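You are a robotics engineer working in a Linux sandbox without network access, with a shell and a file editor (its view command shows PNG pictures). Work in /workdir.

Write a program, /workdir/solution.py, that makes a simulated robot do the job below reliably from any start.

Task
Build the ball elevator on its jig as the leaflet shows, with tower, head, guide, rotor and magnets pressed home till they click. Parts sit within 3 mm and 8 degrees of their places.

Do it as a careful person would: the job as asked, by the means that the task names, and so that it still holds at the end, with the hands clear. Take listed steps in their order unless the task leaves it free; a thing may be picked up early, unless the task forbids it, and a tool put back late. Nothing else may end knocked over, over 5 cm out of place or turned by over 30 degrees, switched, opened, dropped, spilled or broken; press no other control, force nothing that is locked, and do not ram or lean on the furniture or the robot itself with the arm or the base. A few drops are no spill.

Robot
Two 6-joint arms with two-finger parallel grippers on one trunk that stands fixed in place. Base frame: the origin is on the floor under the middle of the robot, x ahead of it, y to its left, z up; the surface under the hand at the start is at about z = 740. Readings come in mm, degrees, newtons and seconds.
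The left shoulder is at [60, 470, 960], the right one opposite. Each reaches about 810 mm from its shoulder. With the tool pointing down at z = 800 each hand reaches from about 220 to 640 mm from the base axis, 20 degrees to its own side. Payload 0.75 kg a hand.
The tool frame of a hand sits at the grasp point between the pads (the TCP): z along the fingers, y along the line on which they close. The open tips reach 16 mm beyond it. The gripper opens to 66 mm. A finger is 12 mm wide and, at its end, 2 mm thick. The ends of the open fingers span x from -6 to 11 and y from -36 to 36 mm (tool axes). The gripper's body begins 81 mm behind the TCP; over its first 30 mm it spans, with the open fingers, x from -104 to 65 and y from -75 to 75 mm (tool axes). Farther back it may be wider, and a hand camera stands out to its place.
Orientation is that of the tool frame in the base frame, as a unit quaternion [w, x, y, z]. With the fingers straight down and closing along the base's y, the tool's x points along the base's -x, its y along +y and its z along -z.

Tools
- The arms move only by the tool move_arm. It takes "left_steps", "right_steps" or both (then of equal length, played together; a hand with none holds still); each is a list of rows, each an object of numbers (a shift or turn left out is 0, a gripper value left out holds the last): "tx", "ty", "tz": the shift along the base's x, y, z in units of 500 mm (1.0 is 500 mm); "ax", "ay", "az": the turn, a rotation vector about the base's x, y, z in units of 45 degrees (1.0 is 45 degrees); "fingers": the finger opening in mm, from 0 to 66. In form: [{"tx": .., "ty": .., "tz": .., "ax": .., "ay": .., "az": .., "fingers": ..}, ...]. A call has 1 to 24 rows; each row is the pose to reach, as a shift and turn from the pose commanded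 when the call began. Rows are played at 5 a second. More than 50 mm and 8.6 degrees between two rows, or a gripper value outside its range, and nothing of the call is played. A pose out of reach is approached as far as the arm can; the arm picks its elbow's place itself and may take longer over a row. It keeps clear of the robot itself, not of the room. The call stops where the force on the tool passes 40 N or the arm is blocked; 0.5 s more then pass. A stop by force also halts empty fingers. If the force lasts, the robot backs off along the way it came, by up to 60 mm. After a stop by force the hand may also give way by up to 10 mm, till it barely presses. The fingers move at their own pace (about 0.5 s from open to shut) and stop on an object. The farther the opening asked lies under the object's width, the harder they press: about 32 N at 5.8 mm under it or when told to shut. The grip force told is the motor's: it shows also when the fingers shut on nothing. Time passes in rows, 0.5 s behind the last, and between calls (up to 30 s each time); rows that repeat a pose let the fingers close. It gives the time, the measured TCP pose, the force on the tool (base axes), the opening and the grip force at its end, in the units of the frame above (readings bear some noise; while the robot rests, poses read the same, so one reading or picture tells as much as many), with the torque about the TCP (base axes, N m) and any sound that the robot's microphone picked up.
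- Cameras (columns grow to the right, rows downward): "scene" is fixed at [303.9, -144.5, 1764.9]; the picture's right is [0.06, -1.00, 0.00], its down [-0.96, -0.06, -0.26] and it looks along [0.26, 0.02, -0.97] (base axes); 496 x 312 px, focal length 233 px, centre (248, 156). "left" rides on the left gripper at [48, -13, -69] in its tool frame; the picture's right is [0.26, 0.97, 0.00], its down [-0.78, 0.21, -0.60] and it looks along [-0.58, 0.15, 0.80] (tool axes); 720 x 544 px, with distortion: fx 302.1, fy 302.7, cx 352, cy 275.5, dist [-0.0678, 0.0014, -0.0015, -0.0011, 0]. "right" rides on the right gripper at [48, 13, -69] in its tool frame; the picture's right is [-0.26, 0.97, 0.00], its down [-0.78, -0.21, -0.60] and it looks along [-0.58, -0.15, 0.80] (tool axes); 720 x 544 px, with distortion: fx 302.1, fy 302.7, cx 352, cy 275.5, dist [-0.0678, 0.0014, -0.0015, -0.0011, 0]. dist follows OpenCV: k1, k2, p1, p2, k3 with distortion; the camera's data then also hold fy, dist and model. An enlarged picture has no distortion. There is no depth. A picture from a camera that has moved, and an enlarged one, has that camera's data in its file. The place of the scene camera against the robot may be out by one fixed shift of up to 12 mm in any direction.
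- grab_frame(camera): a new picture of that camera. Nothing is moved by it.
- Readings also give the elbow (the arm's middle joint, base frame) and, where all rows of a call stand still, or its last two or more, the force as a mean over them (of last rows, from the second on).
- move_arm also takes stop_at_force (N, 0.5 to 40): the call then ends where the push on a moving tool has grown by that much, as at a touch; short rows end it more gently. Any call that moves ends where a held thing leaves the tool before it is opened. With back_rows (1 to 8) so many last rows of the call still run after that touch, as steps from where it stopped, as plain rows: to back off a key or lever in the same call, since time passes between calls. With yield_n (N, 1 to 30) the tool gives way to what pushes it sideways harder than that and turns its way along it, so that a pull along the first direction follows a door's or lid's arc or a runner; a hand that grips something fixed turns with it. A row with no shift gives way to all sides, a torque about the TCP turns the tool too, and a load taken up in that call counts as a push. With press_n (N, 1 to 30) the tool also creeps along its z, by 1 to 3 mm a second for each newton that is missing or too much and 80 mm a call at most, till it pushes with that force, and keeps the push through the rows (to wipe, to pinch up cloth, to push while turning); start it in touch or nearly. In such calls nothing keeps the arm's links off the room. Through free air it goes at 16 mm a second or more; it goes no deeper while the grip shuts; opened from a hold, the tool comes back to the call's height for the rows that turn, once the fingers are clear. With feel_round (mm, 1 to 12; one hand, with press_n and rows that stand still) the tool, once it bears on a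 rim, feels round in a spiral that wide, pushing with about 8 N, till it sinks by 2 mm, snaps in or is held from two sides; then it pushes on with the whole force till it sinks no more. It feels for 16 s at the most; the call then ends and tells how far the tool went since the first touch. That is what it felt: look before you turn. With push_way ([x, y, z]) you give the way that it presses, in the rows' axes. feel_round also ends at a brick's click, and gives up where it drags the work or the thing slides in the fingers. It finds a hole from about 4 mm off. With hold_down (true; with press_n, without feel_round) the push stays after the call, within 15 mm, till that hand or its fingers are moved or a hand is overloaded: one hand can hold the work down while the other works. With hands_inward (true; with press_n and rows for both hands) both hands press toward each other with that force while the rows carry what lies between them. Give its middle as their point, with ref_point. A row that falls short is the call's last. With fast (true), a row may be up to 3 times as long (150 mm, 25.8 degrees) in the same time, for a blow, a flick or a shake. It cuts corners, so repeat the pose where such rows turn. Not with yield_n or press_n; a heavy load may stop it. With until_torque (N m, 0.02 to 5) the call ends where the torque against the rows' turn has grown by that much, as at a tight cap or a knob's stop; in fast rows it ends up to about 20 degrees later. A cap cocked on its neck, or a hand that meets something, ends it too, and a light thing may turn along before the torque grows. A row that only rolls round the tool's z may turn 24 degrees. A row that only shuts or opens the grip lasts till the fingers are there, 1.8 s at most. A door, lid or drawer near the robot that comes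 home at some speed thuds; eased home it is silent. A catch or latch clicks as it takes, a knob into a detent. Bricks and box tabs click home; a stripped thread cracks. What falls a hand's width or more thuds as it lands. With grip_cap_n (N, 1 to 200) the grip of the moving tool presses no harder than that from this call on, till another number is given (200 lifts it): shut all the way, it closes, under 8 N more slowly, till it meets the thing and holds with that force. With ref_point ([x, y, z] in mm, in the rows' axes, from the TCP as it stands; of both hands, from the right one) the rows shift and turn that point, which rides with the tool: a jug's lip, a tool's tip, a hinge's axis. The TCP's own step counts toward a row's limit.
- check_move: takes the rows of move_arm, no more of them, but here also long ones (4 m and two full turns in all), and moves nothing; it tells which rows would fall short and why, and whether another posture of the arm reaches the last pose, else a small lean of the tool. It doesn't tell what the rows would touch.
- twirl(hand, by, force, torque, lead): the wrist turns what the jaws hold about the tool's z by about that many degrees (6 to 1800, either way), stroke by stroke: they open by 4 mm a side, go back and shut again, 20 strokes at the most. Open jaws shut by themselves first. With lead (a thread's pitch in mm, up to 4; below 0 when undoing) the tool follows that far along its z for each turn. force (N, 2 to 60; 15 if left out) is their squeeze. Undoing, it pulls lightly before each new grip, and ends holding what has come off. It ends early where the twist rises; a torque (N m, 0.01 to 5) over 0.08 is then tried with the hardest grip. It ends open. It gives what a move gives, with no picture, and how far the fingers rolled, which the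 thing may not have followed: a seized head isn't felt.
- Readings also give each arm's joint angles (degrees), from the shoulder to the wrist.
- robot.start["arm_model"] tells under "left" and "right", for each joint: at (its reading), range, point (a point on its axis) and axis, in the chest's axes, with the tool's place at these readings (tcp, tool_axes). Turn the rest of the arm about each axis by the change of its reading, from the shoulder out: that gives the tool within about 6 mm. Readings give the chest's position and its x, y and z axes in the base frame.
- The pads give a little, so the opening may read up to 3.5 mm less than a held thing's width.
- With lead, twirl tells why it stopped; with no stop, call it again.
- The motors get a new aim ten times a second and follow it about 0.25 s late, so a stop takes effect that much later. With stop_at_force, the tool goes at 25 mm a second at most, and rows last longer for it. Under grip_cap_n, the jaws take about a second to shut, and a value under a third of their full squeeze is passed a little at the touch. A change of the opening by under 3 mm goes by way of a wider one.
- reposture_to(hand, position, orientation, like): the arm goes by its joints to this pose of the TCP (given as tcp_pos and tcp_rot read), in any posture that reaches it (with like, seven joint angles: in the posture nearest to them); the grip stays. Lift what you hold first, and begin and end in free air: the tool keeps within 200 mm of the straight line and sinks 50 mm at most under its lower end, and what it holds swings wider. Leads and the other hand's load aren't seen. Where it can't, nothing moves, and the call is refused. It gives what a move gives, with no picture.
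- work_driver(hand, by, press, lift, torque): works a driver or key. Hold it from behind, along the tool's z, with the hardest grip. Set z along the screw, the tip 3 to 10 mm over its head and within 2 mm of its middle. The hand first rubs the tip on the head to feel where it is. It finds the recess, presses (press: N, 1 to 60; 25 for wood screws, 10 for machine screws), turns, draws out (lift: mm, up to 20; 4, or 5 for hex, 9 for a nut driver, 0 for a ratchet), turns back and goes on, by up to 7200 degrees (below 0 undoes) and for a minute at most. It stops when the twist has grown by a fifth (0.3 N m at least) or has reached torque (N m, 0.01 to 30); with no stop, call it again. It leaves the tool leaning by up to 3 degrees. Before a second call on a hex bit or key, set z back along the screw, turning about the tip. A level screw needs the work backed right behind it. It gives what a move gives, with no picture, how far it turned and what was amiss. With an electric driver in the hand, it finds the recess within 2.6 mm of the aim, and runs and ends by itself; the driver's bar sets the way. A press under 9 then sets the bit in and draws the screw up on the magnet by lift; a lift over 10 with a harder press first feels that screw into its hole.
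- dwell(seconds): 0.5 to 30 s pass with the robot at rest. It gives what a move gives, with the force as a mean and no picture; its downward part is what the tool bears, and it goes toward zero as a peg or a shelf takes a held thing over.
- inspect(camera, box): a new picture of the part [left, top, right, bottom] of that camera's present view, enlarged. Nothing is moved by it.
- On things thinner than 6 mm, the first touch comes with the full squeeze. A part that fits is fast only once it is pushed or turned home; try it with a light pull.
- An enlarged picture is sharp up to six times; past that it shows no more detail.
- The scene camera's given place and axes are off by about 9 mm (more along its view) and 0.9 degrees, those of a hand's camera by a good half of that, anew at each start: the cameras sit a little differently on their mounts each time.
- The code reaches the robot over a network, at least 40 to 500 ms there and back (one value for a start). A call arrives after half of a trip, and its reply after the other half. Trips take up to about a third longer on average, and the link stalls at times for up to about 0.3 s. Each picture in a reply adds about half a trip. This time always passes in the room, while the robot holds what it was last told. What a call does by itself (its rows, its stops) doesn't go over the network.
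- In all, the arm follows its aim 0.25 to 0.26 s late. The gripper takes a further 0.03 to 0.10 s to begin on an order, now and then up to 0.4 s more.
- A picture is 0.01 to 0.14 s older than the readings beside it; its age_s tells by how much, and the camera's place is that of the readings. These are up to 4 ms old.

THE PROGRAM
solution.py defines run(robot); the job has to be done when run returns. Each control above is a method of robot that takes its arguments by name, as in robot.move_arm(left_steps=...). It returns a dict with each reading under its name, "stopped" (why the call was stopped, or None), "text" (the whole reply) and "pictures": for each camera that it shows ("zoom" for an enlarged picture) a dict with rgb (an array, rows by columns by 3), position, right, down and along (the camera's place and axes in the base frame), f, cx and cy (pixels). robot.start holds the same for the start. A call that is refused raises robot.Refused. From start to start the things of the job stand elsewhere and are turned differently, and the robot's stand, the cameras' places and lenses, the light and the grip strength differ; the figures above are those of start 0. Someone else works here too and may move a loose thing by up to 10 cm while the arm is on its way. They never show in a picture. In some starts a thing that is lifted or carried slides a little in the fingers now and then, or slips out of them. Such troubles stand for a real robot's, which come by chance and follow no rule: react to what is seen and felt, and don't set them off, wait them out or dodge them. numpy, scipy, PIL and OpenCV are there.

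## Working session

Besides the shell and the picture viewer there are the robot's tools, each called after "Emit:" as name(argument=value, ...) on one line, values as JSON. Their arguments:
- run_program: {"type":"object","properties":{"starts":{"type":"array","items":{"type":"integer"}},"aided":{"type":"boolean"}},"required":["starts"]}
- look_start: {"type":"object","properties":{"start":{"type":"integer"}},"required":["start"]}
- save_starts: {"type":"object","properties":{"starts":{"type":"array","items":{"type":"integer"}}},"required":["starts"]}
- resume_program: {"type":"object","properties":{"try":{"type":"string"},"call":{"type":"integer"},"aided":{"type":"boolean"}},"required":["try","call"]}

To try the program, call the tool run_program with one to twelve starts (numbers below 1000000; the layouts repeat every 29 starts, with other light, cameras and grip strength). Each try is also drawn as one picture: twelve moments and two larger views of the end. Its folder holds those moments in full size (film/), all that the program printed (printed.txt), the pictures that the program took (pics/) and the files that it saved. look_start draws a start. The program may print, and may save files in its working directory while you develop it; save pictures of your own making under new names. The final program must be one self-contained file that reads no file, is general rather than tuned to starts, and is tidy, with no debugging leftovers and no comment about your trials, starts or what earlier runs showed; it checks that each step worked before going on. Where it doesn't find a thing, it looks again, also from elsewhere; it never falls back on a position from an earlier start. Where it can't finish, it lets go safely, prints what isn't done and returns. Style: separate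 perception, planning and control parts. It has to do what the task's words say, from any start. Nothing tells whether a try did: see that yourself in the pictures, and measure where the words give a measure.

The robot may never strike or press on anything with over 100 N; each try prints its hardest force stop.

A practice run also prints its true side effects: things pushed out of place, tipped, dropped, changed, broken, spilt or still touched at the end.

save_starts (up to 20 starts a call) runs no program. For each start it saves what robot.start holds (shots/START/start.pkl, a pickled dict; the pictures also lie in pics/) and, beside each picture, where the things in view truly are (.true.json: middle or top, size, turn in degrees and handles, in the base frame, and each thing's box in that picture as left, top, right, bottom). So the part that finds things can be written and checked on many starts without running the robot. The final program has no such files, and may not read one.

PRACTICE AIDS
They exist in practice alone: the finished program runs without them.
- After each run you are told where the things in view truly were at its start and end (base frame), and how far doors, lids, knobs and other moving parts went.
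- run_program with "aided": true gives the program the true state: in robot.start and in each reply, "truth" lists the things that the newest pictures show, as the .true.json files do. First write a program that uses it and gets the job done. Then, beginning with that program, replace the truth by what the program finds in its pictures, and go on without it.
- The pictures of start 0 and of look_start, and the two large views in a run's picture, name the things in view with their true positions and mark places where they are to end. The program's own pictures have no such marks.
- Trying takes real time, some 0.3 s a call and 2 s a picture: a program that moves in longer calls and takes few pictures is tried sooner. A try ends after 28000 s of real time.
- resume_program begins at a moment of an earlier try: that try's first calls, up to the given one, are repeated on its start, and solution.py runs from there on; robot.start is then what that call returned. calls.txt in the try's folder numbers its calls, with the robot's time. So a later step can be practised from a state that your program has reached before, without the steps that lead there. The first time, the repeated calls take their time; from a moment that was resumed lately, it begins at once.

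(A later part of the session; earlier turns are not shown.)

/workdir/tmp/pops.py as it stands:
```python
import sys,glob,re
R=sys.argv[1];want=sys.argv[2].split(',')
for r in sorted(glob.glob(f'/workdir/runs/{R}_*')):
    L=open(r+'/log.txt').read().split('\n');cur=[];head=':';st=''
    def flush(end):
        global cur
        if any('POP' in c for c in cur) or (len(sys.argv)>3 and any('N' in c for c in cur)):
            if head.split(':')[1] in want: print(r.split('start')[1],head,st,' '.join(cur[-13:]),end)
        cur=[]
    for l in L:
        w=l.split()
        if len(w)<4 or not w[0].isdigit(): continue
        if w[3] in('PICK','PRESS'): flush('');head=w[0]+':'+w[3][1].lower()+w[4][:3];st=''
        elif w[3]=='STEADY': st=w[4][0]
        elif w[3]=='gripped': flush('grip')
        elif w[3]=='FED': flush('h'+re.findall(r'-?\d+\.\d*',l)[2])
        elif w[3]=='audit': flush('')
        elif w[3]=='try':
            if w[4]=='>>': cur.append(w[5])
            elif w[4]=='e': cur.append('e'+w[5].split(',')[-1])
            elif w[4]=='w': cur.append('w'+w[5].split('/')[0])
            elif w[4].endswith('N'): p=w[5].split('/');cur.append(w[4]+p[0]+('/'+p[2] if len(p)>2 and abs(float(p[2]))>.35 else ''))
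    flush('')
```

```bash
cd /workdir && cat src/30_vision.py | sed -n 1,320p; cat tmp/mg2.py; cat tools/ed.py
```

```text
# ======================================================================================================
# Perception: fitting shapes to the edges in pictures
# ======================================================================================================

class Body:
    """Something with a pose, and mostly a shape. One that is mounted on another moves with it."""

    def __init__(self, T, shape=None, on=None):
        self.local, self.shape, self.on = np.array(T, float), shape, on

    @property
    def T(self):
        return self.local if self.on is None else self.on.T @ self.local

    @property
    def centre(self):
        return apply(self.T, self.shape.centre)

    @property
    def pieces(self):
        T = self.T
        return [apply(T, piece) for piece in self.shape.pieces]

    def chain(self):
        return [self] + ([] if self.on is None else self.on.chain())

    def distance(self, points):
        return self.shape.distance(apply(inverse(self.T), points))

    def hides(self, points, eye, margin):
        back = inverse(self.T)
        points, eye = apply(back, points), apply(back, eye)
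        off_line = norm(np.cross(unit(points - eye), self.shape.centre - eye), axis=1)
        hidden = off_line < self.shape.radius + margin
        if hidden.any():
            hidden[hidden] = self.shape.blocks(points[hidden], eye, margin)
        return hidden


class View:
    """A picture without distortion, and the camera (a Body: x right, y down, z along) that took it."""

    def __init__(self, picture, camera, limb=None, reading=None, screens=()):
        """The limb carried the camera and read these joint angles; the screens are the robot's parts in the way."""
        self.rgb, self.f, self.camera = np.ascontiguousarray(picture["rgb"]), float(picture["f"]), camera
        self.limb, self.reading, self.screens = limb, reading, list(screens)
        self.middle = np.array([picture["cx"], picture["cy"]], float) - 0.5
        self.size = np.array(self.rgb.shape[1::-1])
        self.layers = {}

    @property
    def eye(self):
        return self.camera.T[:3, 3]

    def through(self, camera):
        """The same picture, taken to come from another camera."""
        return View(dict(rgb=self.rgb, f=self.f, cx=self.middle[0] + 0.5, cy=self.middle[1] + 0.5), camera)

    def project(self, points):
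        local = apply(inverse(self.camera.T), points)
        return self.middle + self.f * local[..., :2] / np.maximum(local[..., 2:], 1.0)

    def shows(self, pixels, border=3):
        return ((pixels > border) & (pixels < self.size - 1 - border)).all(-1)

    def rays(self, pixels):
        flat = (np.asarray(pixels, float) - self.middle) / self.f
        return unit(np.insert(flat, 2, 1, axis=-1)) @ self.camera.T[:3, :3].T

    def on_level(self, pixels, z):
        rays = self.rays(pixels)
        return self.eye + rays * (z - self.eye[2]) / np.minimum(rays[..., 2:], -0.02)

    def tint(self, colour):
        """How surely each pixel has this colour, from 0 to 1."""
        if colour not in self.layers:
            r, g, b = cv2.split(cv2.GaussianBlur(self.rgb, (0, 0), 0.7).astype(np.float32))
            if colour == "green":
                tint = (g - np.maximum(r, b) - 4) / (g + 15) * 3.2 - 0.2
            elif colour == "blue":
                tint = np.minimum((b - r - 3) / (b + 15) * 4 - 1.0, (b - g) / (b + 15) * 8 - 0.4)
            else:
                tint = np.minimum((np.minimum(r, 1.3 * g) - b - 4) / (r + 15) * 4 - 0.8, (r - g + 6) / 8)
            self.layers[colour] = np.clip(tint, 0, 1)
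        return self.layers[colour]

    def slopes(self, level):
        """The colour gradients along the columns and rows, in the picture made 2 ** level times smaller."""
        if level not in self.layers:
            image = self.rgb
            for _ in range(level):
                image = cv2.pyrDown(image)
            image = cv2.GaussianBlur(image.astype(np.float32), (0, 0), 0.6 if level else 0.9)
            self.layers[level] = [cv2.Sobel(image, -1, *order, scale=0.125) for order in ((1, 0), (0, 1))]
        return self.layers[level]

    def cover(self, pieces, grow=0):
        """The pixels that these convex pieces (base frame) cover, and so many more round them."""
        mask = np.zeros(self.size[::-1], np.uint8)
        for piece in pieces:
            if ((piece - self.eye) @ self.camera.T[:3, 2]).max() > 5:
                hull = cv2.convexHull(np.int32(np.rint(np.clip(self.project(piece), -2e4, 2e4))))
                cv2.fillConvexPoly(mask, hull, 1)
        return cv2.dilate(mask, disc(grow)) > 0

    def forget(self):
        self.layers = {}


def disc(radius):
    return cv2.getStructuringElement(cv2.MORPH_ELLIPSE, (2 * round(radius) + 1,) * 2)


def sample(image, pixels):
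    pixels = np.asarray(pixels, np.float32)
    return cv2.remap(image, pixels[..., 0], pixels[..., 1], cv2.INTER_LINEAR, borderMode=cv2.BORDER_REPLICATE)


SWELL = 0.05   # mm by which a whole outline may seem too wide or too narrow
HUES = {"green": np.float32([-0.6, 1, -0.4]), "blue": np.float32([-1, 0.25, 0.55]),
        "black": np.float32([-0.33, -0.33, -0.33])}


class Trace:
    """The edges of one body as one view should show them, and the edges that it does show nearby."""

    def __init__(self, view, body, others=(), most=400):
        self.view, self.body = view, body
        T, eye = body.T, view.eye
        shown = view.shows(view.project(apply(T, body.shape.edges[0])))
        points, ways, outwards, rim = body.shape.outline(apply(inverse(T), eye), shown, most)
        world = apply(T, points)
        self.whole = len(points) / max(shown.mean(), 1e-3)
        seen = np.abs((unit(world - eye) * (ways @ T[:3, :3].T)).sum(1)) < 0.97
        for other in view.screens + list(others):
            if other is not body and seen.any():
                margin = 0.8 if other.shape.colour == "black" else -0.05
                seen[seen] = ~other.hides(world[seen] + unit(eye - world[seen]) * 0.4, eye, margin)
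        self.points, self.rim, world = points[seen], rim[seen], world[seen]
        self.pixels = view.project(world)
        along = unit(view.project(world + 0.1 * ways[seen] @ T[:3, :3].T) - self.pixels)
        self.normals = along[:, ::-1] * (1, -1)
        out = view.project(world + 0.1 * outwards[seen] @ T[:3, :3].T) - self.pixels
        self.normals *= np.where((self.normals * out).sum(1) < 0, -1, 1)[:, None]
        self.scale = view.f / max(20.0, (body.centre - eye) @ view.camera.T[:3, 2])

    def __len__(self):
        return len(self.points)

    def search(self, reach):
        """Finds the three clearest edges within reach (pixels) across each point."""
        level = int(np.clip(np.ceil(np.log2(reach / 12)), 0, 3))
        steps = np.arange(-np.ceil(reach / 2 ** level) - 1, np.ceil(reach / 2 ** level) + 2)
        lines = self.pixels[:, None] / 2 ** level + steps[:, None] * self.normals[:, None]
        aside = self.normals[:, None, ::-1] * (1.5, -1.5)
        gx, gy = ((sample(g, lines - aside) + sample(g, lines + aside)) / 2 for g in self.view.slopes(level))
        nx, ny = np.float32(self.normals).T[:, :, None, None]
        across, along = gx * nx + gy * ny, gx * ny - gy * nx
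        strength = np.sqrt(np.einsum("ijk,ijk->ij", across, across) / 3)
        askew = np.sqrt(np.einsum("ijk,ijk->ij", along, along) / 3)
        trust = np.ones(len(self))
        hue = HUES.get(self.body.shape.colour)
        if hue is not None:
            strength[self.rim] = np.maximum(-across[self.rim] @ hue, 0)
            askew[self.rim] = np.abs(along[self.rim] @ hue)
            trust[~self.rim] = 0.6
        left, here, right = strength[:, :-2], strength[:, 1:-1], strength[:, 2:]
        clear = np.maximum(here - 1.5 * askew[:, 1:-1] - 0.5, 0) * (here >= left) * (here > right)
        best = np.argsort(-clear, axis=1)[:, :3]
        left, here, right, clear = (np.take_along_axis(a, best, 1) for a in (left, here, right, clear))
        offsets = (steps[best + 1] + 0.5 * (right - left) / np.maximum(2 * here - left - right, 1e-3)) * 2 ** level
        self.found = (self.pixels * self.normals).sum(1)[:, None] + np.where(clear > 0, offsets, 0)
        halo = (np.abs(best - best[:, :1]) < 5) & (here < 0.25 * here[:, :1])
        self.clarity = clear / (clear + 2.5) * ~halo
        self.trust = trust

    def misses(self, tolerance):
        """For each point the way (pixels) to the edge that suits it best, and how far that edge is believed."""
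        now = (self.view.project(apply(self.body.T, self.points)) * self.normals).sum(1)
        misses = self.found - now[:, None]
        belief = self.clarity * np.maximum(1 - (misses / tolerance) ** 2, 0) ** 2
        best = np.arange(len(self)), belief.argmax(1)
        return misses[best], belief[best]

    def weights(self, reach, share):
        """The misses and their weights in a fit that searched so far (mm) and admits that share of it."""
        miss, belief = self.misses(max(2.0, share * reach * self.scale))
        noise = 0.35 ** 2 + (max(0.05, 0.08 * reach) * self.scale) ** 2
        return miss, belief * self.trust / noise * min(1.0, 40 / len(self))

    def rates(self, body):
        """How fast each point crosses its edge, in pixels, as that body is nudged with it."""
        camera, world = self.view.camera.T, apply(self.body.T, self.points)
        local = apply(inverse(camera), world)
        depth = np.maximum(local[:, 2:], 1.0)
        inward = (self.normals * local[:, :2]).sum(1, keepdims=True) / depth
        T = body.T
        rate = np.hstack([self.normals, -inward]) * self.view.f / depth @ camera[:3, :3].T @ T[:3, :3]
        return np.hstack([rate, np.cross(apply(inverse(T), world), rate) * RAD])

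    def support(self, rim_only=False):
        """The share of the points that lie on an edge of the picture."""
        if len(self) < 8:
            return 0.0
        _, belief = self.misses(max(2.0, 0.45 * self.scale))
        weights = self.rim + 0.0 if rim_only else np.where(self.rim, 1.0, self.trust ** 3)
        return float(np.minimum(2.5 * belief, 1) @ weights / max(weights.sum(), 1))


class Tie:
    """What is known beforehand: a body's pose relative to another (or to the base frame), and how surely."""

    def __init__(self, body, spread, to=None, T=None, axes=None):
        """The spread is (mm, degrees), or six such numbers along and about the axes of a pose riding on the body."""
        self.body, self.to = body, to
        self.T = self.now() if T is None else T
        spread = np.repeat(spread, 3) if len(spread) == 2 else np.asarray(spread)
        self.weights = np.diag(1.0 / spread) @ (np.eye(6) if axes is None else carry_over(axes))

    def now(self):
        return self.body.T if self.to is None else inverse(self.to.T) @ self.body.T

    def rows(self, free):
        J = np.zeros((6, 6 * len(free)))
        for i, body in enumerate(free):
            sign = (body in self.body.chain()) - (self.to is not None and body in self.to.chain())
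            if sign:
                J[:, 6 * i:6 * i + 6] = sign * carry_over(inverse(body.T) @ self.body.T)
        return self.weights @ J, self.weights @ difference(self.now(), self.T)


def fit(pairs, free, ties, reaches, others=(), most=400):
    """Moves the free bodies (cameras too) till the bodies' edges lie on those of the views that they are paired with.

    Each reach (mm) is one round of searching for edges. Gives the last traces and the covariance of the free bodies.
    """
    traces, H = [], np.eye(6 * len(free))
    for reach in reaches:
        traces = [Trace(view, body, others, most) for view, body in pairs]
        used = [trace for trace in traces if len(trace) >= 8]
        for trace in used:
            trace.search(max(3.0, reach * trace.scale))
        for share in (1.3, 0.9, 0.6, 0.45):
            H, pull = 1e-6 * np.eye(6 * len(free)), np.zeros(6 * len(free))
            for i, body in enumerate(free):
                H[6 * i + 5, 6 * i + 5] += 1e6 * (body.shape is SHAPES["magnet"])
            for tie in ties:
                J, miss = tie.rows(free)
                H, pull = H + J.T @ J, pull + J.T @ miss
            for trace in used:
                miss, weights = trace.weights(reach, share)
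                J = np.zeros((len(trace), 6 * len(free)))
                for i, body in enumerate(free):
                    sign = (body in trace.body.chain()) - (body in trace.view.camera.chain())
                    if sign:
                        J[:, 6 * i:6 * i + 6] = sign * trace.rates(body)
                rim = trace.rim * trace.scale
                weighted = (J.T - np.outer(J.T @ (weights * rim), rim) / (weights @ rim ** 2 + SWELL ** -2)) * weights
                H, pull = H + weighted @ J, pull + weighted @ miss
            for body, step in zip(free, np.linalg.solve(H, pull).reshape(-1, 6)):
                body.local = nudged(body.local, step)
    return traces, np.linalg.inv(H)


class Matcher:
    """Slides outlines over a view to find where they fit best, roughly but from far off."""

    BINS = 8

    def __init__(self, view, colour, cell):
        """The cell is the size, in pixels, of the steps of the search."""
        self.view, self.cell, self.signed = view, max(1.0, cell), colour in ("green", "blue")
        image = -80 * view.tint(colour) if self.signed else view.rgb
        image = cv2.resize(image, None, fx=1 / self.cell, fy=1 / self.cell, interpolation=cv2.INTER_AREA)
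        image = cv2.GaussianBlur(np.float32(image), (0, 0), 0.7)
        gx, gy = (np.atleast_3d(cv2.Sobel(image, -1, *order, scale=0.125)) for order in ((1, 0), (0, 1)))
        channel = (gx * gx + gy * gy).argmax(-1)[..., None]
        size, angle = cv2.cartToPolar(*(np.take_along_axis(g, channel, -1)[..., 0] for g in (gx, gy)))
        size = np.maximum(size - 0.7, 0)
        size, self.maps = size / (size + 3), []
        for k in range(self.BINS * (1 + self.signed)):
            match = np.cos(angle - np.float32(k * np.pi / self.BINS))
            match = np.maximum(match, 0) if self.signed else match
            for _ in range(3):
                match *= match
            match *= size
            self.maps.append(0.4 * match + 0.6 * cv2.dilate(match, np.ones((3, 3), np.uint8)))
        self.maps, self.pad = np.array(self.maps), 0

    def scores(self, points, ways):
        """How well edges at these points (any stack of them), running these ways, agree with the picture."""
        pixels = self.view.project(points)
        along = self.view.project(points + ways) - pixels
        bins = np.rint(np.arctan2(-along[..., 0], along[..., 1]) / np.pi * self.BINS).astype(int) % self.BINS
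        seen = self.view.shows(pixels, self.cell)
        cells = ((pixels + 0.5) / self.cell * seen[..., None]).astype(int) + self.pad
        return self.maps[bins, cells[..., 1], cells[..., 0]] * seen

    def slide(self, body, reach, others=()):
        """The best score of the body's outline within reach (mm) across the line of sight, and its pose there."""
        trace = Trace(self.view, body, others, most=70)
        keep = trace.rim if self.signed else np.ones(len(trace), bool)
        if keep.sum() < 8:
            return 0.0, body.T
        span = int(reach * trace.scale / self.cell) + 1
        if span >= self.pad:
            more = span + 2 - self.pad
            self.maps, self.pad = np.pad(self.maps, ((0, 0), (more, more), (more, more))), span + 2
        cells = np.rint((trace.pixels[keep] + 0.5) / self.cell - 0.5).astype(int) + self.pad - span
        angles = np.arctan2(trace.normals[keep, 1], trace.normals[keep, 0])
        bins = np.rint(angles / np.pi * self.BINS).astype(int) % len(self.maps)
        total = np.zeros((2 * span + 1, 2 * span + 1), np.float32)
        for k, (u, v) in zip(bins, cells):
            total += self.maps[k, v:v + 2 * span + 1, u:u + 2 * span + 1]
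        _, best, _, place = cv2.minMaxLoc(cv2.GaussianBlur(total, (0, 0), 0.6))
        eye, centre = self.view.eye, body.centre
        ray = self.view.rays(self.view.project(centre) + (np.array(place) - span) * self.cell)
        return best / keep.sum(), pose(eye + ray * norm(centre - eye) - centre) @ body.T

exec(open('/workdir/tools/dev.py').read())
import re
KIND=sys.argv[1]
for r in sorted(glob.glob('/workdir/runs/%s_*'%sys.argv[2])):
    r=r.split('/')[-1];L=open(f'/workdir/runs/{r}/log.txt').read().split('\n')
    if not any('FED '+KIND in l for l in L): continue
    K=[k for k in kept(r)['kept'] if k['tag']=='line'];s=''
    for l in L:
        w=l.split()
        if 'PICK' in l or 'STEADY' in l: s=''
        if 'try >>' in l: s+=w[-1]+' '
        if 'try e ' in l: s+='e'+w[-1]+' '
        if re.search(r'try \d+N',l): s+=w[-2].replace('0N','')+w[-1].split('/')[0]+' '
        if 'FED '+KIND in l:
            d=[float(x) for x in re.findall(r'-?\d+\.\d*',l)[:6]]
            k=[k for k in K if k['call']<=int(w[0])][-1];B=kbodies(k);m=B[-1];ro=[b for b in B if b.kind==JOINS[KIND].host][0];tw=[b for b in B if b.kind=='tower'][0]
            S=min((ro.T@turn(Z*a)@JOINS[KIND].seat for a in(0,120,240)),key=lambda S:norm(S[:3,3]-m.T[:3,3]))
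            ax=(inverse(S)@m.T)[:2,2]/RAD; rt=(S[:3,:3].T@-tw.T[:3,0])[:2]/RAD
            tool=inverse(tw.T)@k['screens'][0][0]
            print(r[4:].replace('start',''),w[0],'lo' if m.T[2,3]<800 else 'up','h%.1f'%d[2],'m%.0f,%.0f r%.0f,%.0f'%(*ax,*rt),'z%.1f,%.1f,%.1f x%.1f'%(*tool[:3,2],tool[2,0]),'|',s)
        if 'FED' in l: s=''
import glob
def ed(prefix,*pairs):
    p=glob.glob(f'/workdir/src/{prefix}_*.py')[0] if prefix[0].isdigit() else '/workdir/'+prefix
    s=open(p).read()
    for a,b in zip(pairs[::2],pairs[1::2]):
        if isinstance(a,tuple):
            i=s.index(a[0]);j=s.index(a[1],i+1) if a[1] else len(s);s=s[:i]+b+s[j:]
        else:
            assert s.count(a)==1,(p,s.count(a),a[:80]);s=s.replace(a,b)
    open(p,'w').write(s)
```

```bash
cd /workdir && grep -h "try >>" runs/04[3-6]_*/log.txt | sed 's/.*try >>//' | sort | uniq -c | sort -rn | head -20; grep -n "POKE" src/55_grasps.py; cat tools/debug.py | head -80; python3 tmp/pops.py 046 rrot,rhea,rtow all | cut -c1-220 | head -50
```

```text
    204  SNAP
     85  POP
      4  POP,SNAP
      2  THUD
      2  SNAP,SNAP
      1  SNAP,POP
      1  POP,POP
20:POKES = {"guide": (-1, -0.5, 13.2), "magnet": (0, 0, 15)}   # where the tips of the shut fingers press a small part home
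21:POKE_GAP = 2.5
40:        pinches, pads = [(POKES[kind] + POKE_GAP * Z, line, 0, 0) for line in (Y, X)], FINGER_END[[0, 7]] * (1, 0, 1)
46:            if (SHAPES[kind].distance(apply(tool, balls[:, :3])) > balls[:, 3] + 0.9 * POKE_GAP * poking).all():

import pickle as _pickle, time as _time, traceback as _tb, signal as _signal, resource as _resource
LIMIT = [2700, 2900]   # robot seconds, real seconds
class Halt(BaseException): pass
def _halt(*a): raise Halt('watchdog')
_signal.signal(_signal.SIGVTALRM, _halt); _signal.setitimer(_signal.ITIMER_VIRTUAL, 90, 5); _resource.setrlimit(_resource.RLIMIT_CPU, (900, 900)); _W0 = _time.time()
np.set_printoptions(precision=2, suppress=True, linewidth=220)
_LOG, _KEPT, _MOVES, _T0 = [], [], [], _time.process_time()
_STATE = {'t': 0, 'calls': 0}
def log(*a):
    _LOG.append("%4d %5.0f %4.0f " % (_STATE['calls'], _STATE['t'], _time.process_time() - _T0) + " ".join("%.2f" % x if isinstance(x, (float, np.floating)) else str(x) for x in a))
def _put(k):
    with open('kept.stream', 'ab') as f: _pickle.dump(k, f)
def keep(tag, view, *bodies, **extra):
    sc = [(b.T, 'hand' if b.shape is HAND_BODY else float(b.shape.pieces[0][0, 1] + 0.4) * 2) for b in view.screens]
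    _put(dict(tag=tag, call=_STATE['calls'], jpg=cv2.imencode('.jpg', view.rgb, [1, 97, cv2.IMWRITE_JPEG_SAMPLING_FACTOR, cv2.IMWRITE_JPEG_SAMPLING_FACTOR_444])[1], f=view.f, middle=view.middle, camera=view.camera.T, hand=view.limb and view.limb.hand,
                      reading=view.reading, screens=sc, bodies=[(b.kind, b.T) for b in bodies], **extra))
def dump(**extra):
    open('log.txt', 'w').write("\n".join(_LOG) + "\n")
    _pickle.dump(dict(kept=_KEPT, **extra), open('kept.pkl', 'wb')); _pickle.dump(_MOVES, open('moves.pkl', 'wb'))
class Spy:
    def __init__(self, robot):
        self._r, self.start, self.Refused, self.truth = robot, robot.start, robot.Refused, []; self.seen = {}
    def __getattr__(self, name):
        def call(**k):
            if _STATE['t'] > LIMIT[0] or _time.time() - _W0 > LIMIT[1]: raise Halt('limit')
            _STATE['calls'] += 1; _signal.setitimer(_signal.ITIMER_VIRTUAL, 90, 5)
            r = getattr(self._r, name)(**k)
            _STATE['t'] = r.get('t', _STATE['t'])
            if name in ('move_arm', 'dwell'): _MOVES.append((_STATE['calls'], _STATE.get('tag'), k, {a: b for a, b in r.items() if a not in ('pictures', 'text', 'truth')}))
            if r.get('truth'): self.truth = r['truth']; self.seen.update({(t['name'], tuple(t['centre'])): t for t in self.truth})
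            for l in r['text'].split('\n'):
                if l.startswith('heard') or r['stopped'] and not l.startswith(('left_', 'right_', 't:', 'chest', 'truth')): log('   try >>', r['heard'].replace(' ', '').upper()) if l.startswith('heard') else log('   >>', l[:300])
            return r
        return call
def save(obj, name):
    names = {id(v): ('g', k) for k, v in globals().items() if isinstance(v, (type, Shape)) and not k.startswith('_') and getattr(v, '__module__', '') == Spy.__module__}
    names.update({id(v): ('s', k) for k, v in SHAPES.items()})
    class P(_pickle.Pickler):
        def persistent_id(self, o): return ('r', 0) if isinstance(o, Spy) else names.get(id(o))
    with open('state_%s.pkl' % name, 'wb') as f: P(f).dump((obj, dict(_STATE)))
    log('SAVED', name); open('log.txt', 'w').write('\n'.join(_LOG) + '\n')
def restore(path, robot):
    class U(_pickle.Unpickler):
        def persistent_load(self, p): return robot if p[0] == 'r' else SHAPES[p[1]] if p[0] == 's' else globals()[p[1]]
    obj, st = U(open('/workdir/runs/' + path, 'rb')).load(); _STATE.update(st)
    return obj
11 973:rhea  0N-0.2 2N-0.3 4N-0.2 7N-0.3 11N-0.4 15N-0.6 16N-0.6 
11 1079:rhea  0N-0.2 2N-0.3 4N-0.3 7N-0.9 7N-1.0 11N-1.2 15N-1.3 16N-1.3 
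11 1202:rhea  0N-0.4 2N-0.4 4N-0.5 7N-0.9 11N-1.2 15N-1.4 16N-1.4 
11 1559:rtow  0N1.1 2N-0.1 2N-0.3 4N-0.5 SNAP 7N-1.9 
16 724:rhea  0N0.1 2N0.1 4N0.0 7N0.0 11N0.0 15N0.0 16N-0.1 
16 818:rhea  SNAP grip
16 818:rhea  0N1.0 2N1.0 4N1.0 7N0.3 7N0.2 11N0.2 15N0.1 16N0.1 
16 849:rrot h 0N-0.3 2N-0.5 4N-0.9 6N-1.1 w-1.3 w-1.9 w-1.3 w-1.5 
2 835:rhea  0N-0.1 2N-0.2 4N-0.3 7N-0.3 11N-0.4 15N-0.9 15N-0.9 16N-0.9 
2 887:rtow  SNAP grip
2 887:rtow  0N0.0 2N-0.1 4N0.2 7N0.0 10N0.0 
2 956:rrot h POP 0N-0.7/0.4 SNAP 
2 999:rhea  0N-0.3 2N-0.4 4N-0.4 7N-0.3 11N-0.3 15N-0.4 16N-0.4 
3 759:rtow  0N1.6 2N0.2 2N-0.3 SNAP 2N-0.4 
3 786:rhea  0N1.7 2N1.3 4N0.8 7N0.2 7N0.1 11N-0.1 15N-0.2 16N-0.7 16N-0.7 
6 901:rhea  0N-0.4 2N-0.3 4N-0.5 7N-0.6 11N-0.7 15N-0.7 16N-0.8 
6 998:rrot h 0N0.2 2N-0.3 2N-0.5 4N-0.6 6N-1.2/0.4 6N-1.4/0.6 w-1.9 w-2.2 w-2.4 w-2.2 POP SNAP 
6 1509:rhea  0N-0.1 0N-0.2 2N-0.8 2N-0.9 4N-1.1 7N-1.3 11N-1.5 15N-1.7 16N-2.2 16N-2.2 
9 884:rhea  0N-0.1 2N-0.2 4N-0.4 7N-0.3 11N-0.5 15N-0.6 16N-0.6 
9 987:rrot h 0N-0.1 2N-0.4 4N-1.0/0.4 4N-1.0/0.5 6N-1.1/0.6 w-1.5 w-1.6 w-1.5 w-1.8 
9 1194:rtow  0N1.8 2N0.5 2N0.5 4N0.3 7N0.2 SNAP 10N-1.3 
9 1222:rrot h 0N-0.1 2N-0.7 2N-0.7 4N-0.8 6N-0.9/0.7 w-1.8 w-2.0 w-1.8 w-2.1 POP SNAP 
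9 1530:rhea  POP SNAP 0N0.3 
```

```bash
cd /workdir && python3 tmp/pops.py 045 imag,irot all | cut -c1-200 | head -40; python3 tmp/pops.py 046 imag all | cut -c1-170 | head -70
```

```text
10 745:irot t e-.5 e-1.4 e-4.1 0N2.7 0N2.2 0N1.8 SNAP 2N0.3 h-1.2
10 814:imag  0N6.2 0N6.4 2N6.4 
10 844:imag t e-.7 e-2.3 0N3.3 2N0.8 1N-0.4 1N-0.8 SNAP 3N-1.1 h-0.3
10 908:imag t 0N7.7 0N5.7 0N5.6 2N5.5 
10 1157:imag t e1.0 e.4 e.1 e.6 POP e-.2 h5.
10 1157:imag t 0N6.3 0N6.1 2N5.9 
10 1422:imag t e1.1 e.5 POP e-.0 h9.
11 942:irot t e-.5 e-2.2 0N4.6 0N3.4 0N2.4 0N1.3 0N0.4 0N0.5 SNAP 2N-0.3/0.4 h-1.3
11 1010:imag  0N6.8 0N6.8 2N6.6 
11 1037:imag  0N7.3 0N6.5 0N6.3 2N6.5 
11 1065:imag  0N7.0 0N6.2 0N6.2 2N6.1 
11 1093:imag t e-.6 e-1.7 0N4.4 0N3.8 0N3.1 0N2.4 0N1.5 0N0.5 0N0.1 2N-1.4 2N-2.7 2N-2.9 4N-3.7 h0.7
11 1093:imag t 0N1.0 2N0.7 4N-0.3 4N-0.8 5N-1.0 h-0.9
11 1093:imag t 0N-0.4 2N-0.4 4N-0.6 6N-0.7 POP h0.4
13 656:irot t e-.6 e-1.9 0N6.6 0N5.3 0N4.2 0N2.9 0N1.6 0N1.2/0.4 SNAP 2N0.1/0.4 h0.
13 734:imag  0N6.6 0N6.1 2N5.9 
13 766:imag  0N6.4 0N5.7 0N4.6 0N3.2 0N2.7 2N2.9 
13 801:imag  0N7.1 0N6.3 0N5.7 0N5.6 2N5.6 
13 832:imag  0N7.2 0N6.4 0N6.2 2N6.1 
13 863:imag t e-.1 e-2.1 0N3.8 0N2.6 0N2.1 2N-0.5 1N-2.3 1N-3.2 h-2.4
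13 863:imag t 0N-3.1 h-3.1
13 863:imag t 0N-3.9 h-3.6
13 1040:imag t e-.8 e-1.8 0N2.5 0N0.9 0N-0.1 0N-0.5 SNAP 2N-1.9 h-0.3
13 1171:imag t e-.7 e-1.8 0N3.6 0N2.7 0N2.0 0N0.8 0N0.0 0N-0.7 0N-1.0 SNAP 2N-2.4 h-0.
14 845:irot t e-.4 e-1.9 0N5.8 0N4.4 0N3.3 0N2.3 0N1.3 SNAP 0N1.0/0.4 h-0.
14 915:imag  0N6.3 0N6.2 2N6.4 
14 945:imag t e-.4 e-1.5 0N3.8 0N2.5 0N1.3 0N0.8 2N0.3 SNAP 4N-1.6 h-3.8
14 1017:imag t e-.2 e-1.6 0N4.1 0N3.4 0N2.1 0N1.6 0N0.3 0N-0.2 SNAP 2N-1.4 h-0.2
14 1090:imag  0N6.3 0N6.2 2N6.1 
14 1121:imag t e-.9 e-2.1 0N1.4 0N0.1 SNAP 0N-1.5 h-0.
15 473:irot t e-.9 e-2.0 0N5.4 0N5.1 2N1.4 SNAP 1N0.4 h-0.4
15 539:imag  0N5.7 0N5.6 2N5.7 
15 568:imag t e-.1 e-1.4 e-3.4 0N2.6 0N1.9 0N0.9 0N0.4 0N0.3 SNAP 2N-1.0 h-1.3
15 653:imag t e-.5 e-1.3 e-4.8 0N3.0 0N2.7 2N1.1 2N0.5 2N0.4 4N-0.9 4N-1.3 4N-1.5 h0.3
15 653:imag t 0N1.1 2N0.5 2N0.3 4N-0.1 5N-0.4 5N-0.6 h0.4
15 653:imag t 0N1.1 2N0.6 2N0.6 4N0.1 4N0.1 6N-0.1 h0.5
15 1109:imag t e-.2 e-1.6 0N4.5 0N3.5 0N2.4 0N1.6 0N1.4 2N-1.0 SNAP 1N-1.3 h0.3
15 1204:imag  0N7.2 0N6.3 0N5.5 0N5.3 2N5.3 
15 1235:imag t 0N8.3 0N7.0 0N6.6 2N5.1 2N5.1 
15 1359:imag t 0N7.0 0N6.3 0N5.8 0N5.3 2N5.2 
1 861:imag h e-.7 e-1.7 0N3.8 0N2.8 0N1.8 0N1.1 0N0.8 SNAP 2N-0.6 h0.3
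1 927:imag h e-.7 e-2.2 0N3.1 0N1.6 0N0.2 0N-1.4 0N-2.9 0N-4.2 w-6.3 w-6.9 w-7.2 w-7.3 h-5.2
1 927:imag h e-.7 e-2.1 0N3.4 0N2.0 0N0.1 0N-1.3 0N-2.7 0N-3.9 0N-6.4 w-8.7 w-8.5 w-8.8 w-9.4 h1.2
1 927:imag h 0N0.6 0N0.5 2N-0.5 2N-0.9 4N-1.4 4N-1.8 4N-2.3 4N-2.5 w-3.2 w-3.3 POP w-3.5 SNAP,SNAP h0.3
1 927:imag h POP SNAP 
1 1039:imag h e-.6 e-1.3 e-3.9 0N1.3 0N0.1 0N-1.0 0N-1.9 0N-1.8 SNAP 2N-3.0 h0.8
1 1039:imag h POP SNAP 
10 621:imag h e.1 e-.1 e-3.1 0N2.5 0N1.3 0N1.1 2N0.0 2N-0.4 3N-0.5 w-0.8 w-1.1 w-1.1 w-0.6 h0.7
10 621:imag h 0N1.0 2N0.7 4N0.3/0.6 4N0.0/0.8 w-0.6 w-0.9 w-0.9 w-0.7 h0.6
10 621:imag h 0N0.9 2N0.5 POP 4N0.1/0.8 h-1.2
10 621:imag h SNAP 
10 621:imag h 0N9.3 0N6.6 0N6.4 2N6.3 
10 745:imag  0N7.2 0N7.0 2N6.8 
10 774:imag h e.0 e-2.3 0N3.0 0N1.5 0N0.7 SNAP 0N-0.5 h-0.1
10 837:imag h e-.1 e-1.8 0N3.9 0N3.5 2N1.4 1N-0.4 1N-2.0 SNAP 1N-3.3/0.4 h-0.6
10 905:imag h e-.3 e-1.5 e-5.0 0N1.0 0N-0.1/0.4 0N-0.7/0.4 0N-0.9/0.4 2N-2.7/0.4 SNAP 2N-3.2 h3.5
10 905:imag h e.1 e-1.2 e-4.0 0N1.4 0N1.2 2N-0.6 2N-1.4 2N-3.0 2N-4.1 w-5.2 w-5.7 w-6.0 w-6.1 h3.3
10 905:imag h e-2.0 0N3.4 0N2.3 0N0.9 0N-0.1 0N-1.3 0N-2.4 0N-3.6 0N-4.3 w-7.1 w-7.6 w-7.9 w-8.6 
11 695:imag h e-.5 e-2.3 0N3.5 0N2.7 0N1.9 0N1.1 0N0.9 SNAP 2N-0.5 h0.1
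11 761:imag h e.2 e-1.8 0N4.0 0N2.9 0N2.0 0N1.5 0N0.7 0N0.0 0N-0.5 SNAP 0N-0.7/0.4 h-0.8
11 830:imag h 0N3.2 0N2.0 0N0.5 0N-0.5 0N-1.5 0N-2.1 0N-2.4 2N-3.6 2N-3.7 3N-4.2 w-4.5 POP w-4.9 h0.5
11 830:imag h 0N6.1 0N5.9 2N5.5 2N5.5 
11 1110:imag h POP SNAP e-.1 h6.6
11 1110:imag h 0N7.6 0N6.0 0N6.0 2N6.1 
11 1232:imag h POP SNAP h7.5
11 1232:imag h POP SNAP POP e1.7 h8.4
13 711:imag  0N7.9 0N6.9 0N5.8 0N5.5 2N5.4 
13 768:imag  0N6.2 0N4.3 0N2.7 0N2.5 2N2.2 
13 799:imag h e-.7 e-1.9 0N3.8 0N2.3 0N1.7 0N0.2 0N-0.3 POP 0N-1.0/0.5 SNAP,SNAP h-0.4
13 868:imag h e-.9 e-1.8 0N3.4 0N2.6 0N1.3 0N-0.0 0N-1.2 0N-2.3 SNAP 0N-3.3 h-0.4
13 936:imag h e-1.1 e-2.6 0N3.2 0N2.6 0N1.6 0N0.9 0N-0.1 0N-0.9 0N-1.9 SNAP 0N-2.7 h0.
15 602:imag h e.0 e-1.6 0N3.5 0N2.5 0N0.8 0N-0.1 0N-0.4 SNAP 2N-1.9 h0.4
15 670:imag h e-.4 e-1.9 0N4.0 0N2.8 0N1.6 0N1.1 2N-1.9/0.6 SNAP 1N-2.8/1.0 h-0.4
15 736:imag h e-.4 e-1.3 e-4.6 0N0.6 0N-0.1 0N-0.3 SNAP 2N-1.8 h-0.2
16 638:imag h e-.6 e-2.4 0N2.4 0N1.4 0N0.9 0N0.5 POP,SNAP 2N-0.6/0.4 h0.
16 638:imag h POP 0N0.2 h0.2
16 963:imag h e.2 e-1.7 0N4.7 2N1.4 1N-0.9 SNAP 0N-1.8 h-0.1
16 1026:imag h e-.3 e-1.9 0N3.7 0N3.1 0N2.3 0N1.7 0N0.9 0N0.5 2N-1.0 SNAP 2N-1.8 h0.3
18 544:imag h e-.4 e-1.9 0N3.5 0N3.1 2N1.2 2N-0.3 SNAP 2N-1.6 h-0.6
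18 607:imag h e-.7 e-1.7 0N3.4 0N1.6 0N-0.3 0N-1.7 SNAP 0N-2.9 h0.1
18 671:imag t 0N5.9 0N5.3 0N5.2 2N5.0 
18 763:imag t 0N7.1 0N6.1 0N5.4 0N5.4 2N5.4 
18 860:imag h e-.1 e-1.2 e-3.9 0N1.3 0N0.7 0N0.2 2N-1.2 SNAP 2N-2.3 h-0.5
2 750:imag h e-.6 e-3.0 0N2.7 SNAP 0N1.5 POP h-0.4
2 750:imag h POP 0N-0.7/0.6 h-0.4
2 750:imag h SNAP 
2 1052:imag h e-.9 e-2.0 0N3.3 0N1.9 0N0.8 0N-0.2 SNAP 0N-1.0 h-0.1
2 1118:imag h e-.8 e-2.0 0N3.7 0N2.3 0N0.6 0N-0.4 0N-2.0 SNAP 0N-3.1 h-0.6
3 650:imag h e-.3 e-2.4 0N3.2 0N2.3 0N1.7 0N1.4 POP,SNAP 2N-0.2 h0.5
3 650:imag h 0N1.0/0.5 2N0.4/0.8 2N0.1/0.8 4N-0.6/0.9 4N-1.0 4N-1.3 w-1.8 w-2.2 w-2.2 w-2.5 h-0.1
3 650:imag h 0N0.2/0.7 2N-0.3/1.1 2N-0.7/1.2 4N-1.6/1.3 4N-2.3/0.5 4N-3.2/0.4 4N-3.9 4N-4.3 w-5.3 w-5.7 w-5.9 w-6.1 h-0.4
3 818:imag h e-.3 e-1.6 0N4.3 0N3.7 0N3.0 0N2.2 0N0.9 0N0.2 0N-0.3 2N-2.4 SNAP 1N-3.2 h-0.2
3 888:imag h e-4.6 0N1.4 0N1.1 2N-0.9 1N-2.2 1N-2.6 3N-3.4 3N-4.1 w-4.7 w-5.2 POP w-5.4 SNAP h7.4
3 888:imag h SNAP 
4 652:imag  0N6.3 0N5.5 0N5.5 2N5.5 
4 684:imag h e-.5 e-2.1 0N4.2 2N2.9 2N2.3 2N-1.4 1N-2.0 1N-2.6 1N-2.7 SNAP 3N-3.6 h1.
4 754:imag  0N7.7 0N5.9 0N6.0 2N5.8 
4 784:imag h 0N3.6 0N2.3 0N1.2 0N0.0 0N-1.2 0N-2.9 0N-3.5 0N-3.6 2N-5.0 w-5.5 w-6.1 w-6.0 w-5.4 h-0.4
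4 784:imag h 0N-3.0 0N-3.1/0.4 2N-4.1/0.5 w-4.4 w-4.9 w-5.0 w-4.8 h-0.4
4 784:imag h 0N-2.6 2N-3.1/0.7 4N-4.1/0.6 w-4.5 POP w-4.9 SNAP h-0.3
4 784:imag h e-.9 e-2.1 0N3.8 0N2.9 0N2.2 0N1.7 2N-2.1 1N-3.8 1N-5.1/0.4 SNAP w-6.1 h5.1
4 784:imag h POP 
4 784:imag h 0N14.9 2N14.9 POP SNAP 
4 1012:imag h e-.2 e-2.4 0N3.0 0N1.9 0N0.7 0N-0.8 0N-2.6 0N-4.0 0N-5.8 w-10.3 w-10.2 w-10.7 w-10.3 h-6.1
4 1012:imag h 0N8.6 2N8.6 
4 1204:imag h 0N6.6 0N6.5 2N6.3 
4 1288:imag h POP e2.5 h9.2
4 1288:imag h SNAP 
4 1288:imag h 0N5.9 0N5.8 2N5.9 
4 1369:imag h POP h11.7
```

```bash
cd /workdir; cat src/55_grasps.py | sed -n 1,130p
```

```text
# ======================================================================================================
# Planning: how to hold the parts
# ======================================================================================================

# Where the pads meet a part: the point between them, the line along which they close, the width, and a cost.
PINCHES = {
    "jig": [((0, 42.2 * side, 14), Y, 25.5, 0) for side in (1, -1)] + [((60.3 * side, 0, 14), X, 29.5, 2) for side in (1, -1)],
    "foot": [((5, 0, 10), Y, 58, 0), ((38.4, 0, 10.5), X, 13.2, 2), ((4, 20, 7), Z, 14, 5), ((4, -20, 7), Z, 14, 5)],
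    "tower": [((0, 0, 36), Y, 42, 0), ((0, 0, 50), Y, 42, 0.3), ((0, 15, 36), X, 29, 1.5), ((0, -15, 36), X, 29, 1.5)],
    "cover": [((4.7, 0, 28.7), Y, 25.9, 0), ((4.7, 0, 28.7), X, 9.4, 0), ((2, 0, 17), Z, 34, 5)],
    "motor": [((5, 0, 4), Y, 16, 0), ((4, 0, 1), Y, 16, 0.2), ((21, 0, 0), Y, 20, 3), ((19, 0, 0), Z, 16, 3),
              ((11.5, 0, 0), X, 43.6, 6)],
    "head": [((-3, 4, 51.5), Y, 40.15, 0), ((-3.2, 8, 50.5), X, 36.5, 0.8), ((0, 0, 6), Y, 42, 3)],
    "guide": [((-1, -0.8, 9.6), Y, 13.3, 0), ((-20, -5.5, 6.6), Z, 13.2, 2), ((-24.2, -13.3, 6.6), Z, 13.2, 2.5),
              ((-24.6, -14.5, 6.6), heading(-24), 8.4, 4), ((-10.6, -10.5, 6.6), heading(38), 52.5, 7)],
    "rotor": [((0, 0, 17), heading(angle), 15.7, 0) for angle in (0, 30)] + [((24, 0, 4.8), Y, 9.7, 4)],
    "magnet": [((0, 0, 13.4), Y, 10, 0), ((0, 0, 7.5), Z, 15, 4)],
}
POKES = {"guide": (-1, -0.5, 13.2), "magnet": (0, 0, 15)}   # where the tips of the shut fingers press a small part home
POKE_GAP = 2.5
ONLY_TO_CARRY = 3   # a pinch that costs so much isn't used to put the part in
STAND_OFF = 45.0
Grasps = namedtuple("Grasps", "tools widths costs")   # the tool poses are in the part's frame


@lru_cache(maxsize=None)
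def same_ways(kind):
    """The turns of a part that make no difference to the elevator."""
    if kind == "magnet":
        return np.array([twin @ turn(Z * angle) for twin in twins(kind) for angle in range(0, 360, 15)])
    return np.array(twins(kind)[:1 if kind == "motor" else None])


@lru_cache(maxsize=None)
def grasps(kind, poking=False):
    """The ways to hold a part, or to stand ready to poke it."""
    found, pinches, pads = [], PINCHES[kind], [PAD]
    if poking:
        pinches, pads = [(POKES[kind] + POKE_GAP * Z, line, 0, 0) for line in (Y, X)], FINGER_END[[0, 7]] * (1, 0, 1)
    for (point, line, width, cost), pad in itertools.product(pinches, pads):
        balls = hand_balls(None, width + 1.5)
        balls = np.vstack([balls - (0, 0, back, 0) for back in (0, 8, 16, 30)])
        for angle, side in itertools.product(range(0, 360, 10), (1, -1)[:1 if kind == "magnet" else 2]):
            tool = pose(point, axes_from(X if line[2] else -Z, side * line)) @ turn(Y * angle) @ pose(-pad)
            if (SHAPES[kind].distance(apply(tool, balls[:, :3])) > balls[:, 3] + 0.9 * POKE_GAP * poking).all():
                found.append((tool, width, cost))
    return Grasps(*(np.array(column) for column in zip(*found)))


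def reach_costs(limb, tools, out):
    """What it costs the joints to come to each tool pose along its z, and to leave it this way; and the postures."""
    stations = np.stack([tools, tools @ shift(z=-12), tools @ shift(z=-STAND_OFF), pose(out * 12) @ tools,
                         pose(out * 35) @ tools], -3)
    postures = limb.posture(stations)
    room = limb.room(postures).min(-1)
    smooth = np.ptp(postures, axis=-2).max(-1) < 40
    return np.where(smooth & (room > 0), 6 / (np.abs(room) + 4), np.inf), postures


def hold_costs(limb, kind, holds, T, out, space=None, least=0.2):
    """For each grasp of a part at pose T its cost, and the turn of the part that suits it best.

    The hand keeps the least clearance from the space; without one, only from the level on which the part lies.
    """
    tools, widths = T @ same_ways(kind)[:, None] @ holds.tools, holds.widths
    costs = np.full(tools.shape[:2], np.inf)
    for width in np.unique(widths):
        balls = hand_balls(limb, min(width + 6, WIDE_OPEN))
        level = TABLE if space else apply(T, SHAPES[kind].corners)[:, 2].min()
        height = (tools[..., 2, :3] @ balls[:, :3].T - 1.3 * balls[:, 3]).min(-1) + tools[..., 2, 3] - level
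        chosen = (height > 1) & (widths == width)
        reach, postures = reach_costs(limb, tools[chosen], out)
        clearance, good = np.minimum(height[chosen], 8), np.isfinite(reach)
        if space and good.any():
            clearance[good] = space.clearance(limb, postures[good].reshape(-1, 6), balls, 8).reshape(good.sum(), -1).min(1)
        costs[chosen] = reach + np.where(clearance > least, 3 / (np.abs(clearance - least) + 0.9), np.inf)
    costs += 0.5 * (1 + tools[..., 2, 2]) + 0.5 * (1 + tools[..., :3, 2] @ out)
    return costs.min(0), same_ways(kind)[costs.argmin(0)]


def widest_opening(limb, tool, width, space):
    """The opening with which to come to a grasp, or leave it."""
    postures = limb.posture(np.array([tool @ shift(z=-back) for back in (0, 6, 14, 30)]))
    openings = np.minimum(width + np.array([18, 13, 9, 6]), WIDE_OPEN)
    clearances = np.array([space.clearance(limb, postures, hand_balls(limb, opening), 3).min() for opening in openings])
    return openings[np.argmax(clearances > clearances.max() - 0.3)]


@lru_cache(maxsize=None)
def steady_rests(kind):
    """The ways of lying in which a part can be set down, each with a cost."""
    if kind == "magnet":
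        return list(zip(rests(kind), (0, 5)))
    found = []
    for rest in rests(kind)[:1 if kind == "motor" else None]:
        corners, middle = apply(rest, SHAPES[kind].corners), apply(rest, SHAPES[kind].middle)
        sides = ConvexHull(corners[corners[:, 2] < 0.3, :2]).equations
        tipping = np.arctan2(-(sides[:, :2] @ middle[:2] + sides[:, 2]).max(), middle[2]) / RAD
        if tipping > 7:
            found.append((rest, 20 / tipping))
    return sorted(found, key=lambda item: item[1] - item[0][2, 2])[:6]


def free_spots(things, radius, wishes):
    """For each wished place the nearest one where a part of this size has room on the table or a tray."""
    table = next(thing for thing in things if thing.kind == "table")
    spots = np.array([(x, y, 0.0) for x in range(240, 600, 15) for y in range(-420, 421, 15)])
    spots = spots[apply(inverse(table.T), spots)[:, 0] > radius - 375]
    spots[:, 2] = [level_at(spot, things) for spot in spots]
    room = np.full(len(spots), 60.0)
    for thing in things:
        for T, half in BULK[thing.kind]["tray" in thing.kind:]:
            room = np.minimum(room, box_distance(spots + 5 * Z, thing.T @ T, half) - radius - 15 * (thing.kind in PINCHES))
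    penalty = np.where(room > 4, 1500 / (np.abs(room) + 5), np.inf)
    return np.unique([spots[np.argmin(norm(spots[:, :2] - wish, axis=1) + penalty)] for wish in wishes], axis=0)


class Route:
    """The cheapest way for a part to its seat: in one hold, or set down and taken anew once or twice.

    Without a seat, the part is only put aside.
    """

    DETOUR = 6.0
    SWAY = 2.5   # how far aside a hand may stray at the seat
    WISHES = [(280, 0), (430, 0), (370, 220), (370, -220)]

    def __init__(self, limbs, part, things, host=None, seat=None, fees=(0, 0), reserved=()):
        """The fees are for putting the part in with each limb; it isn't set down where the reserved things are to go."""
```

```bash
cd /workdir && for r in 043 044 045 046; do python3 tmp/pops.py $r rmag,rgui all | cut -c1-170 | head -40; done; cat tmp/pops.py
```

```text
10 1001:rmag t 0N-0.2 0N-0.9 0N-1.2 2N-2.0 2N-2.4 4N-2.8 5N-3.1 POP 
10 1275:rgui  0N-1.0 POP 2N-1.3 SNAP 
10 1393:rgui  0N-1.5 0N-1.6 2N-1.6 4N-1.6 7N-1.7 8N-1.7 
11 1275:rgui  0N-0.6 2N-0.7 POP 4N-0.9 SNAP 
11 1398:rgui  POP 0N-0.7 SNAP 
11 1518:rgui  POP 0N-1.6 SNAP 
13 1128:rmag t 0N0.1 0N-0.1/0.4 2N-1.0 2N-1.6 2N-1.8/0.4 4N-2.4 4N-3.1 
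15 1029:rmag t 0N-0.0 0N-0.2 2N-1.0 2N-1.2 4N-1.7 4N-2.0 5N-2.1 
15 1319:rmag t 0N0.4 2N-0.2 2N0.0 4N-0.3 5N-0.4 
15 1466:rmag t POP grip
15 1466:rmag t 0N0.7 2N-0.4 2N-0.8 4N-2.6 4N-3.2 
17 944:rmag t 0N-0.1 0N-0.3 2N-1.6 2N-2.5 2N-2.6 4N-3.6 
17 1017:rmag t 0N-1.0 0N-1.2 2N-2.7/0.5 2N-3.8/0.7 
3 1123:rgui  POP 0N-1.1 SNAP 
6 1388:rgui  SNAP 0N-1.7 POP 
6 1438:rmag t 0N0.5 2N-0.1 2N-0.4 4N-1.1 4N-1.4 5N-1.6 
8 955:rmag t 0N0.1 0N-0.0 2N-0.3 4N-1.2 4N-1.5 5N-1.7 POP SNAP 
8 1011:rmag t 0N-0.0 0N-0.2 2N-0.8 2N-1.1 4N-1.7 4N-2.3 4N-2.6 5N-3.0 POP SNAP 
8 1139:rmag t 0N-0.0 0N-0.2 2N-0.9 2N-1.1/0.4 4N-2.0 4N-2.3 5N-2.9 5N-3.0 POP SNAP 
9 710:rgui  0N-0.1 SNAP 2N-1.4 
9 958:rmag t 0N0.5 0N-0.4 0N-0.6 2N-2.5 2N-2.9 4N-3.5 
9 1069:rmag t 0N0.9 0N-0.2 0N-1.1 0N-1.6 2N-2.3 2N-2.6 4N-4.0/-0.4 
9 1112:rgui  0N-0.8 POP 2N-1.0 SNAP 
9 1161:rmag t 0N-0.8 2N-2.1 2N-2.5 4N-3.2 
9 1217:rmag t 0N0.7 2N-0.6 2N-1.7 2N-2.1 4N-3.4 
9 1291:rmag t 0N0.3 2N-0.6 2N-0.8 4N-1.3 5N-1.7 5N-2.2 5N-3.0 5N-3.7 
9 1390:rgui  POP 0N-0.9 SNAP 
9 1538:rmag t POP 0N0.5 SNAP 
9 1615:rgui  POP 0N-1.3 SNAP 
11 932:rmag h 0N2.5 0N2.2 POP 2N1.4 SNAP 
11 1001:rgui  POP grip
11 1001:rgui  0N2.7 2N2.3 4N2.4 7N2.3 8N2.2 SNAP 
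16 754:rmag h 0N3.1 2N0.8 1N0.1 POP 1N-0.1 SNAP 
16 795:rgui  POP grip
16 795:rgui  0N2.2 2N2.2 4N2.1 SNAP 7N2.2 POP 
16 897:rgui  0N2.6 2N2.2 4N2.0 7N1.8 8N1.8 POP SNAP 
16 921:rmag h 0N2.1 0N2.0 POP 2N1.5 SNAP 
2 863:rgui  0N0.7 0N0.2 0N0.1 POP 2N-0.3 
2 912:rmag h 0N3.2 2N1.2 1N0.7 3N0.2 4N-0.7 POP 4N-1.3/0.5 SNAP 
2 1027:rgui  0N1.0 0N0.8 2N0.7 POP 4N0.6 SNAP 
6 929:rgui  0N1.4 0N1.0 POP 2N0.6 SNAP 
6 953:rmag h 0N1.3 0N0.3 0N0.0 2N-1.0 2N-1.3 4N-1.8 POP 4N-2.7 SNAP 
9 912:rmag h 0N0.8 0N0.2 0N-0.0 POP 2N-0.9/0.4 SNAP 
9 959:rgui  0N0.5 0N0.4 2N0.2 4N0.2 7N-0.1 8N-0.1 
9 1401:rmag h 0N2.5 0N2.2 2N-0.8 1N-1.8 1N-2.3 1N-2.9 1N-2.9 3N-4.2 w-5.0 POP w-5.3 SNAP 
import sys,glob,re
R=sys.argv[1];want=sys.argv[2].split(',')
for r in sorted(glob.glob(f'/workdir/runs/{R}_*')):
    L=open(r+'/log.txt').read().split('\n');cur=[];head=':';st=''
    def flush(end):
        global cur
        if any('POP' in c for c in cur) or (len(sys.argv)>3 and any('N' in c for c in cur)):
            if head.split(':')[1] in want: print(r.split('start')[1],head,st,' '.join(cur[-13:]),end)
        cur=[]
    for l in L:
        w=l.split()
        if len(w)<4 or not w[0].isdigit(): continue
        if w[3] in('PICK','PRESS'): flush('');head=w[0]+':'+w[3][1].lower()+w[4][:3];st=''
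        elif w[3]=='STEADY': st=w[4][0]
        elif w[3]=='gripped': flush('grip')
        elif w[3]=='FED': flush('h'+re.findall(r'-?\d+\.\d*',l)[2])
        elif w[3]=='audit': flush('')
        elif w[3]=='try':
            if w[4]=='>>': cur.append(w[5])
            elif w[4]=='e': cur.append('e'+w[5].split(',')[-1])
            elif w[4]=='w': cur.append('w'+w[5].split('/')[0])
            elif w[4].endswith('N'): p=w[5].split('/');cur.append(w[4]+p[0]+('/'+p[2] if len(p)>2 and abs(float(p[2]))>.35 else ''))
    flush('')
```

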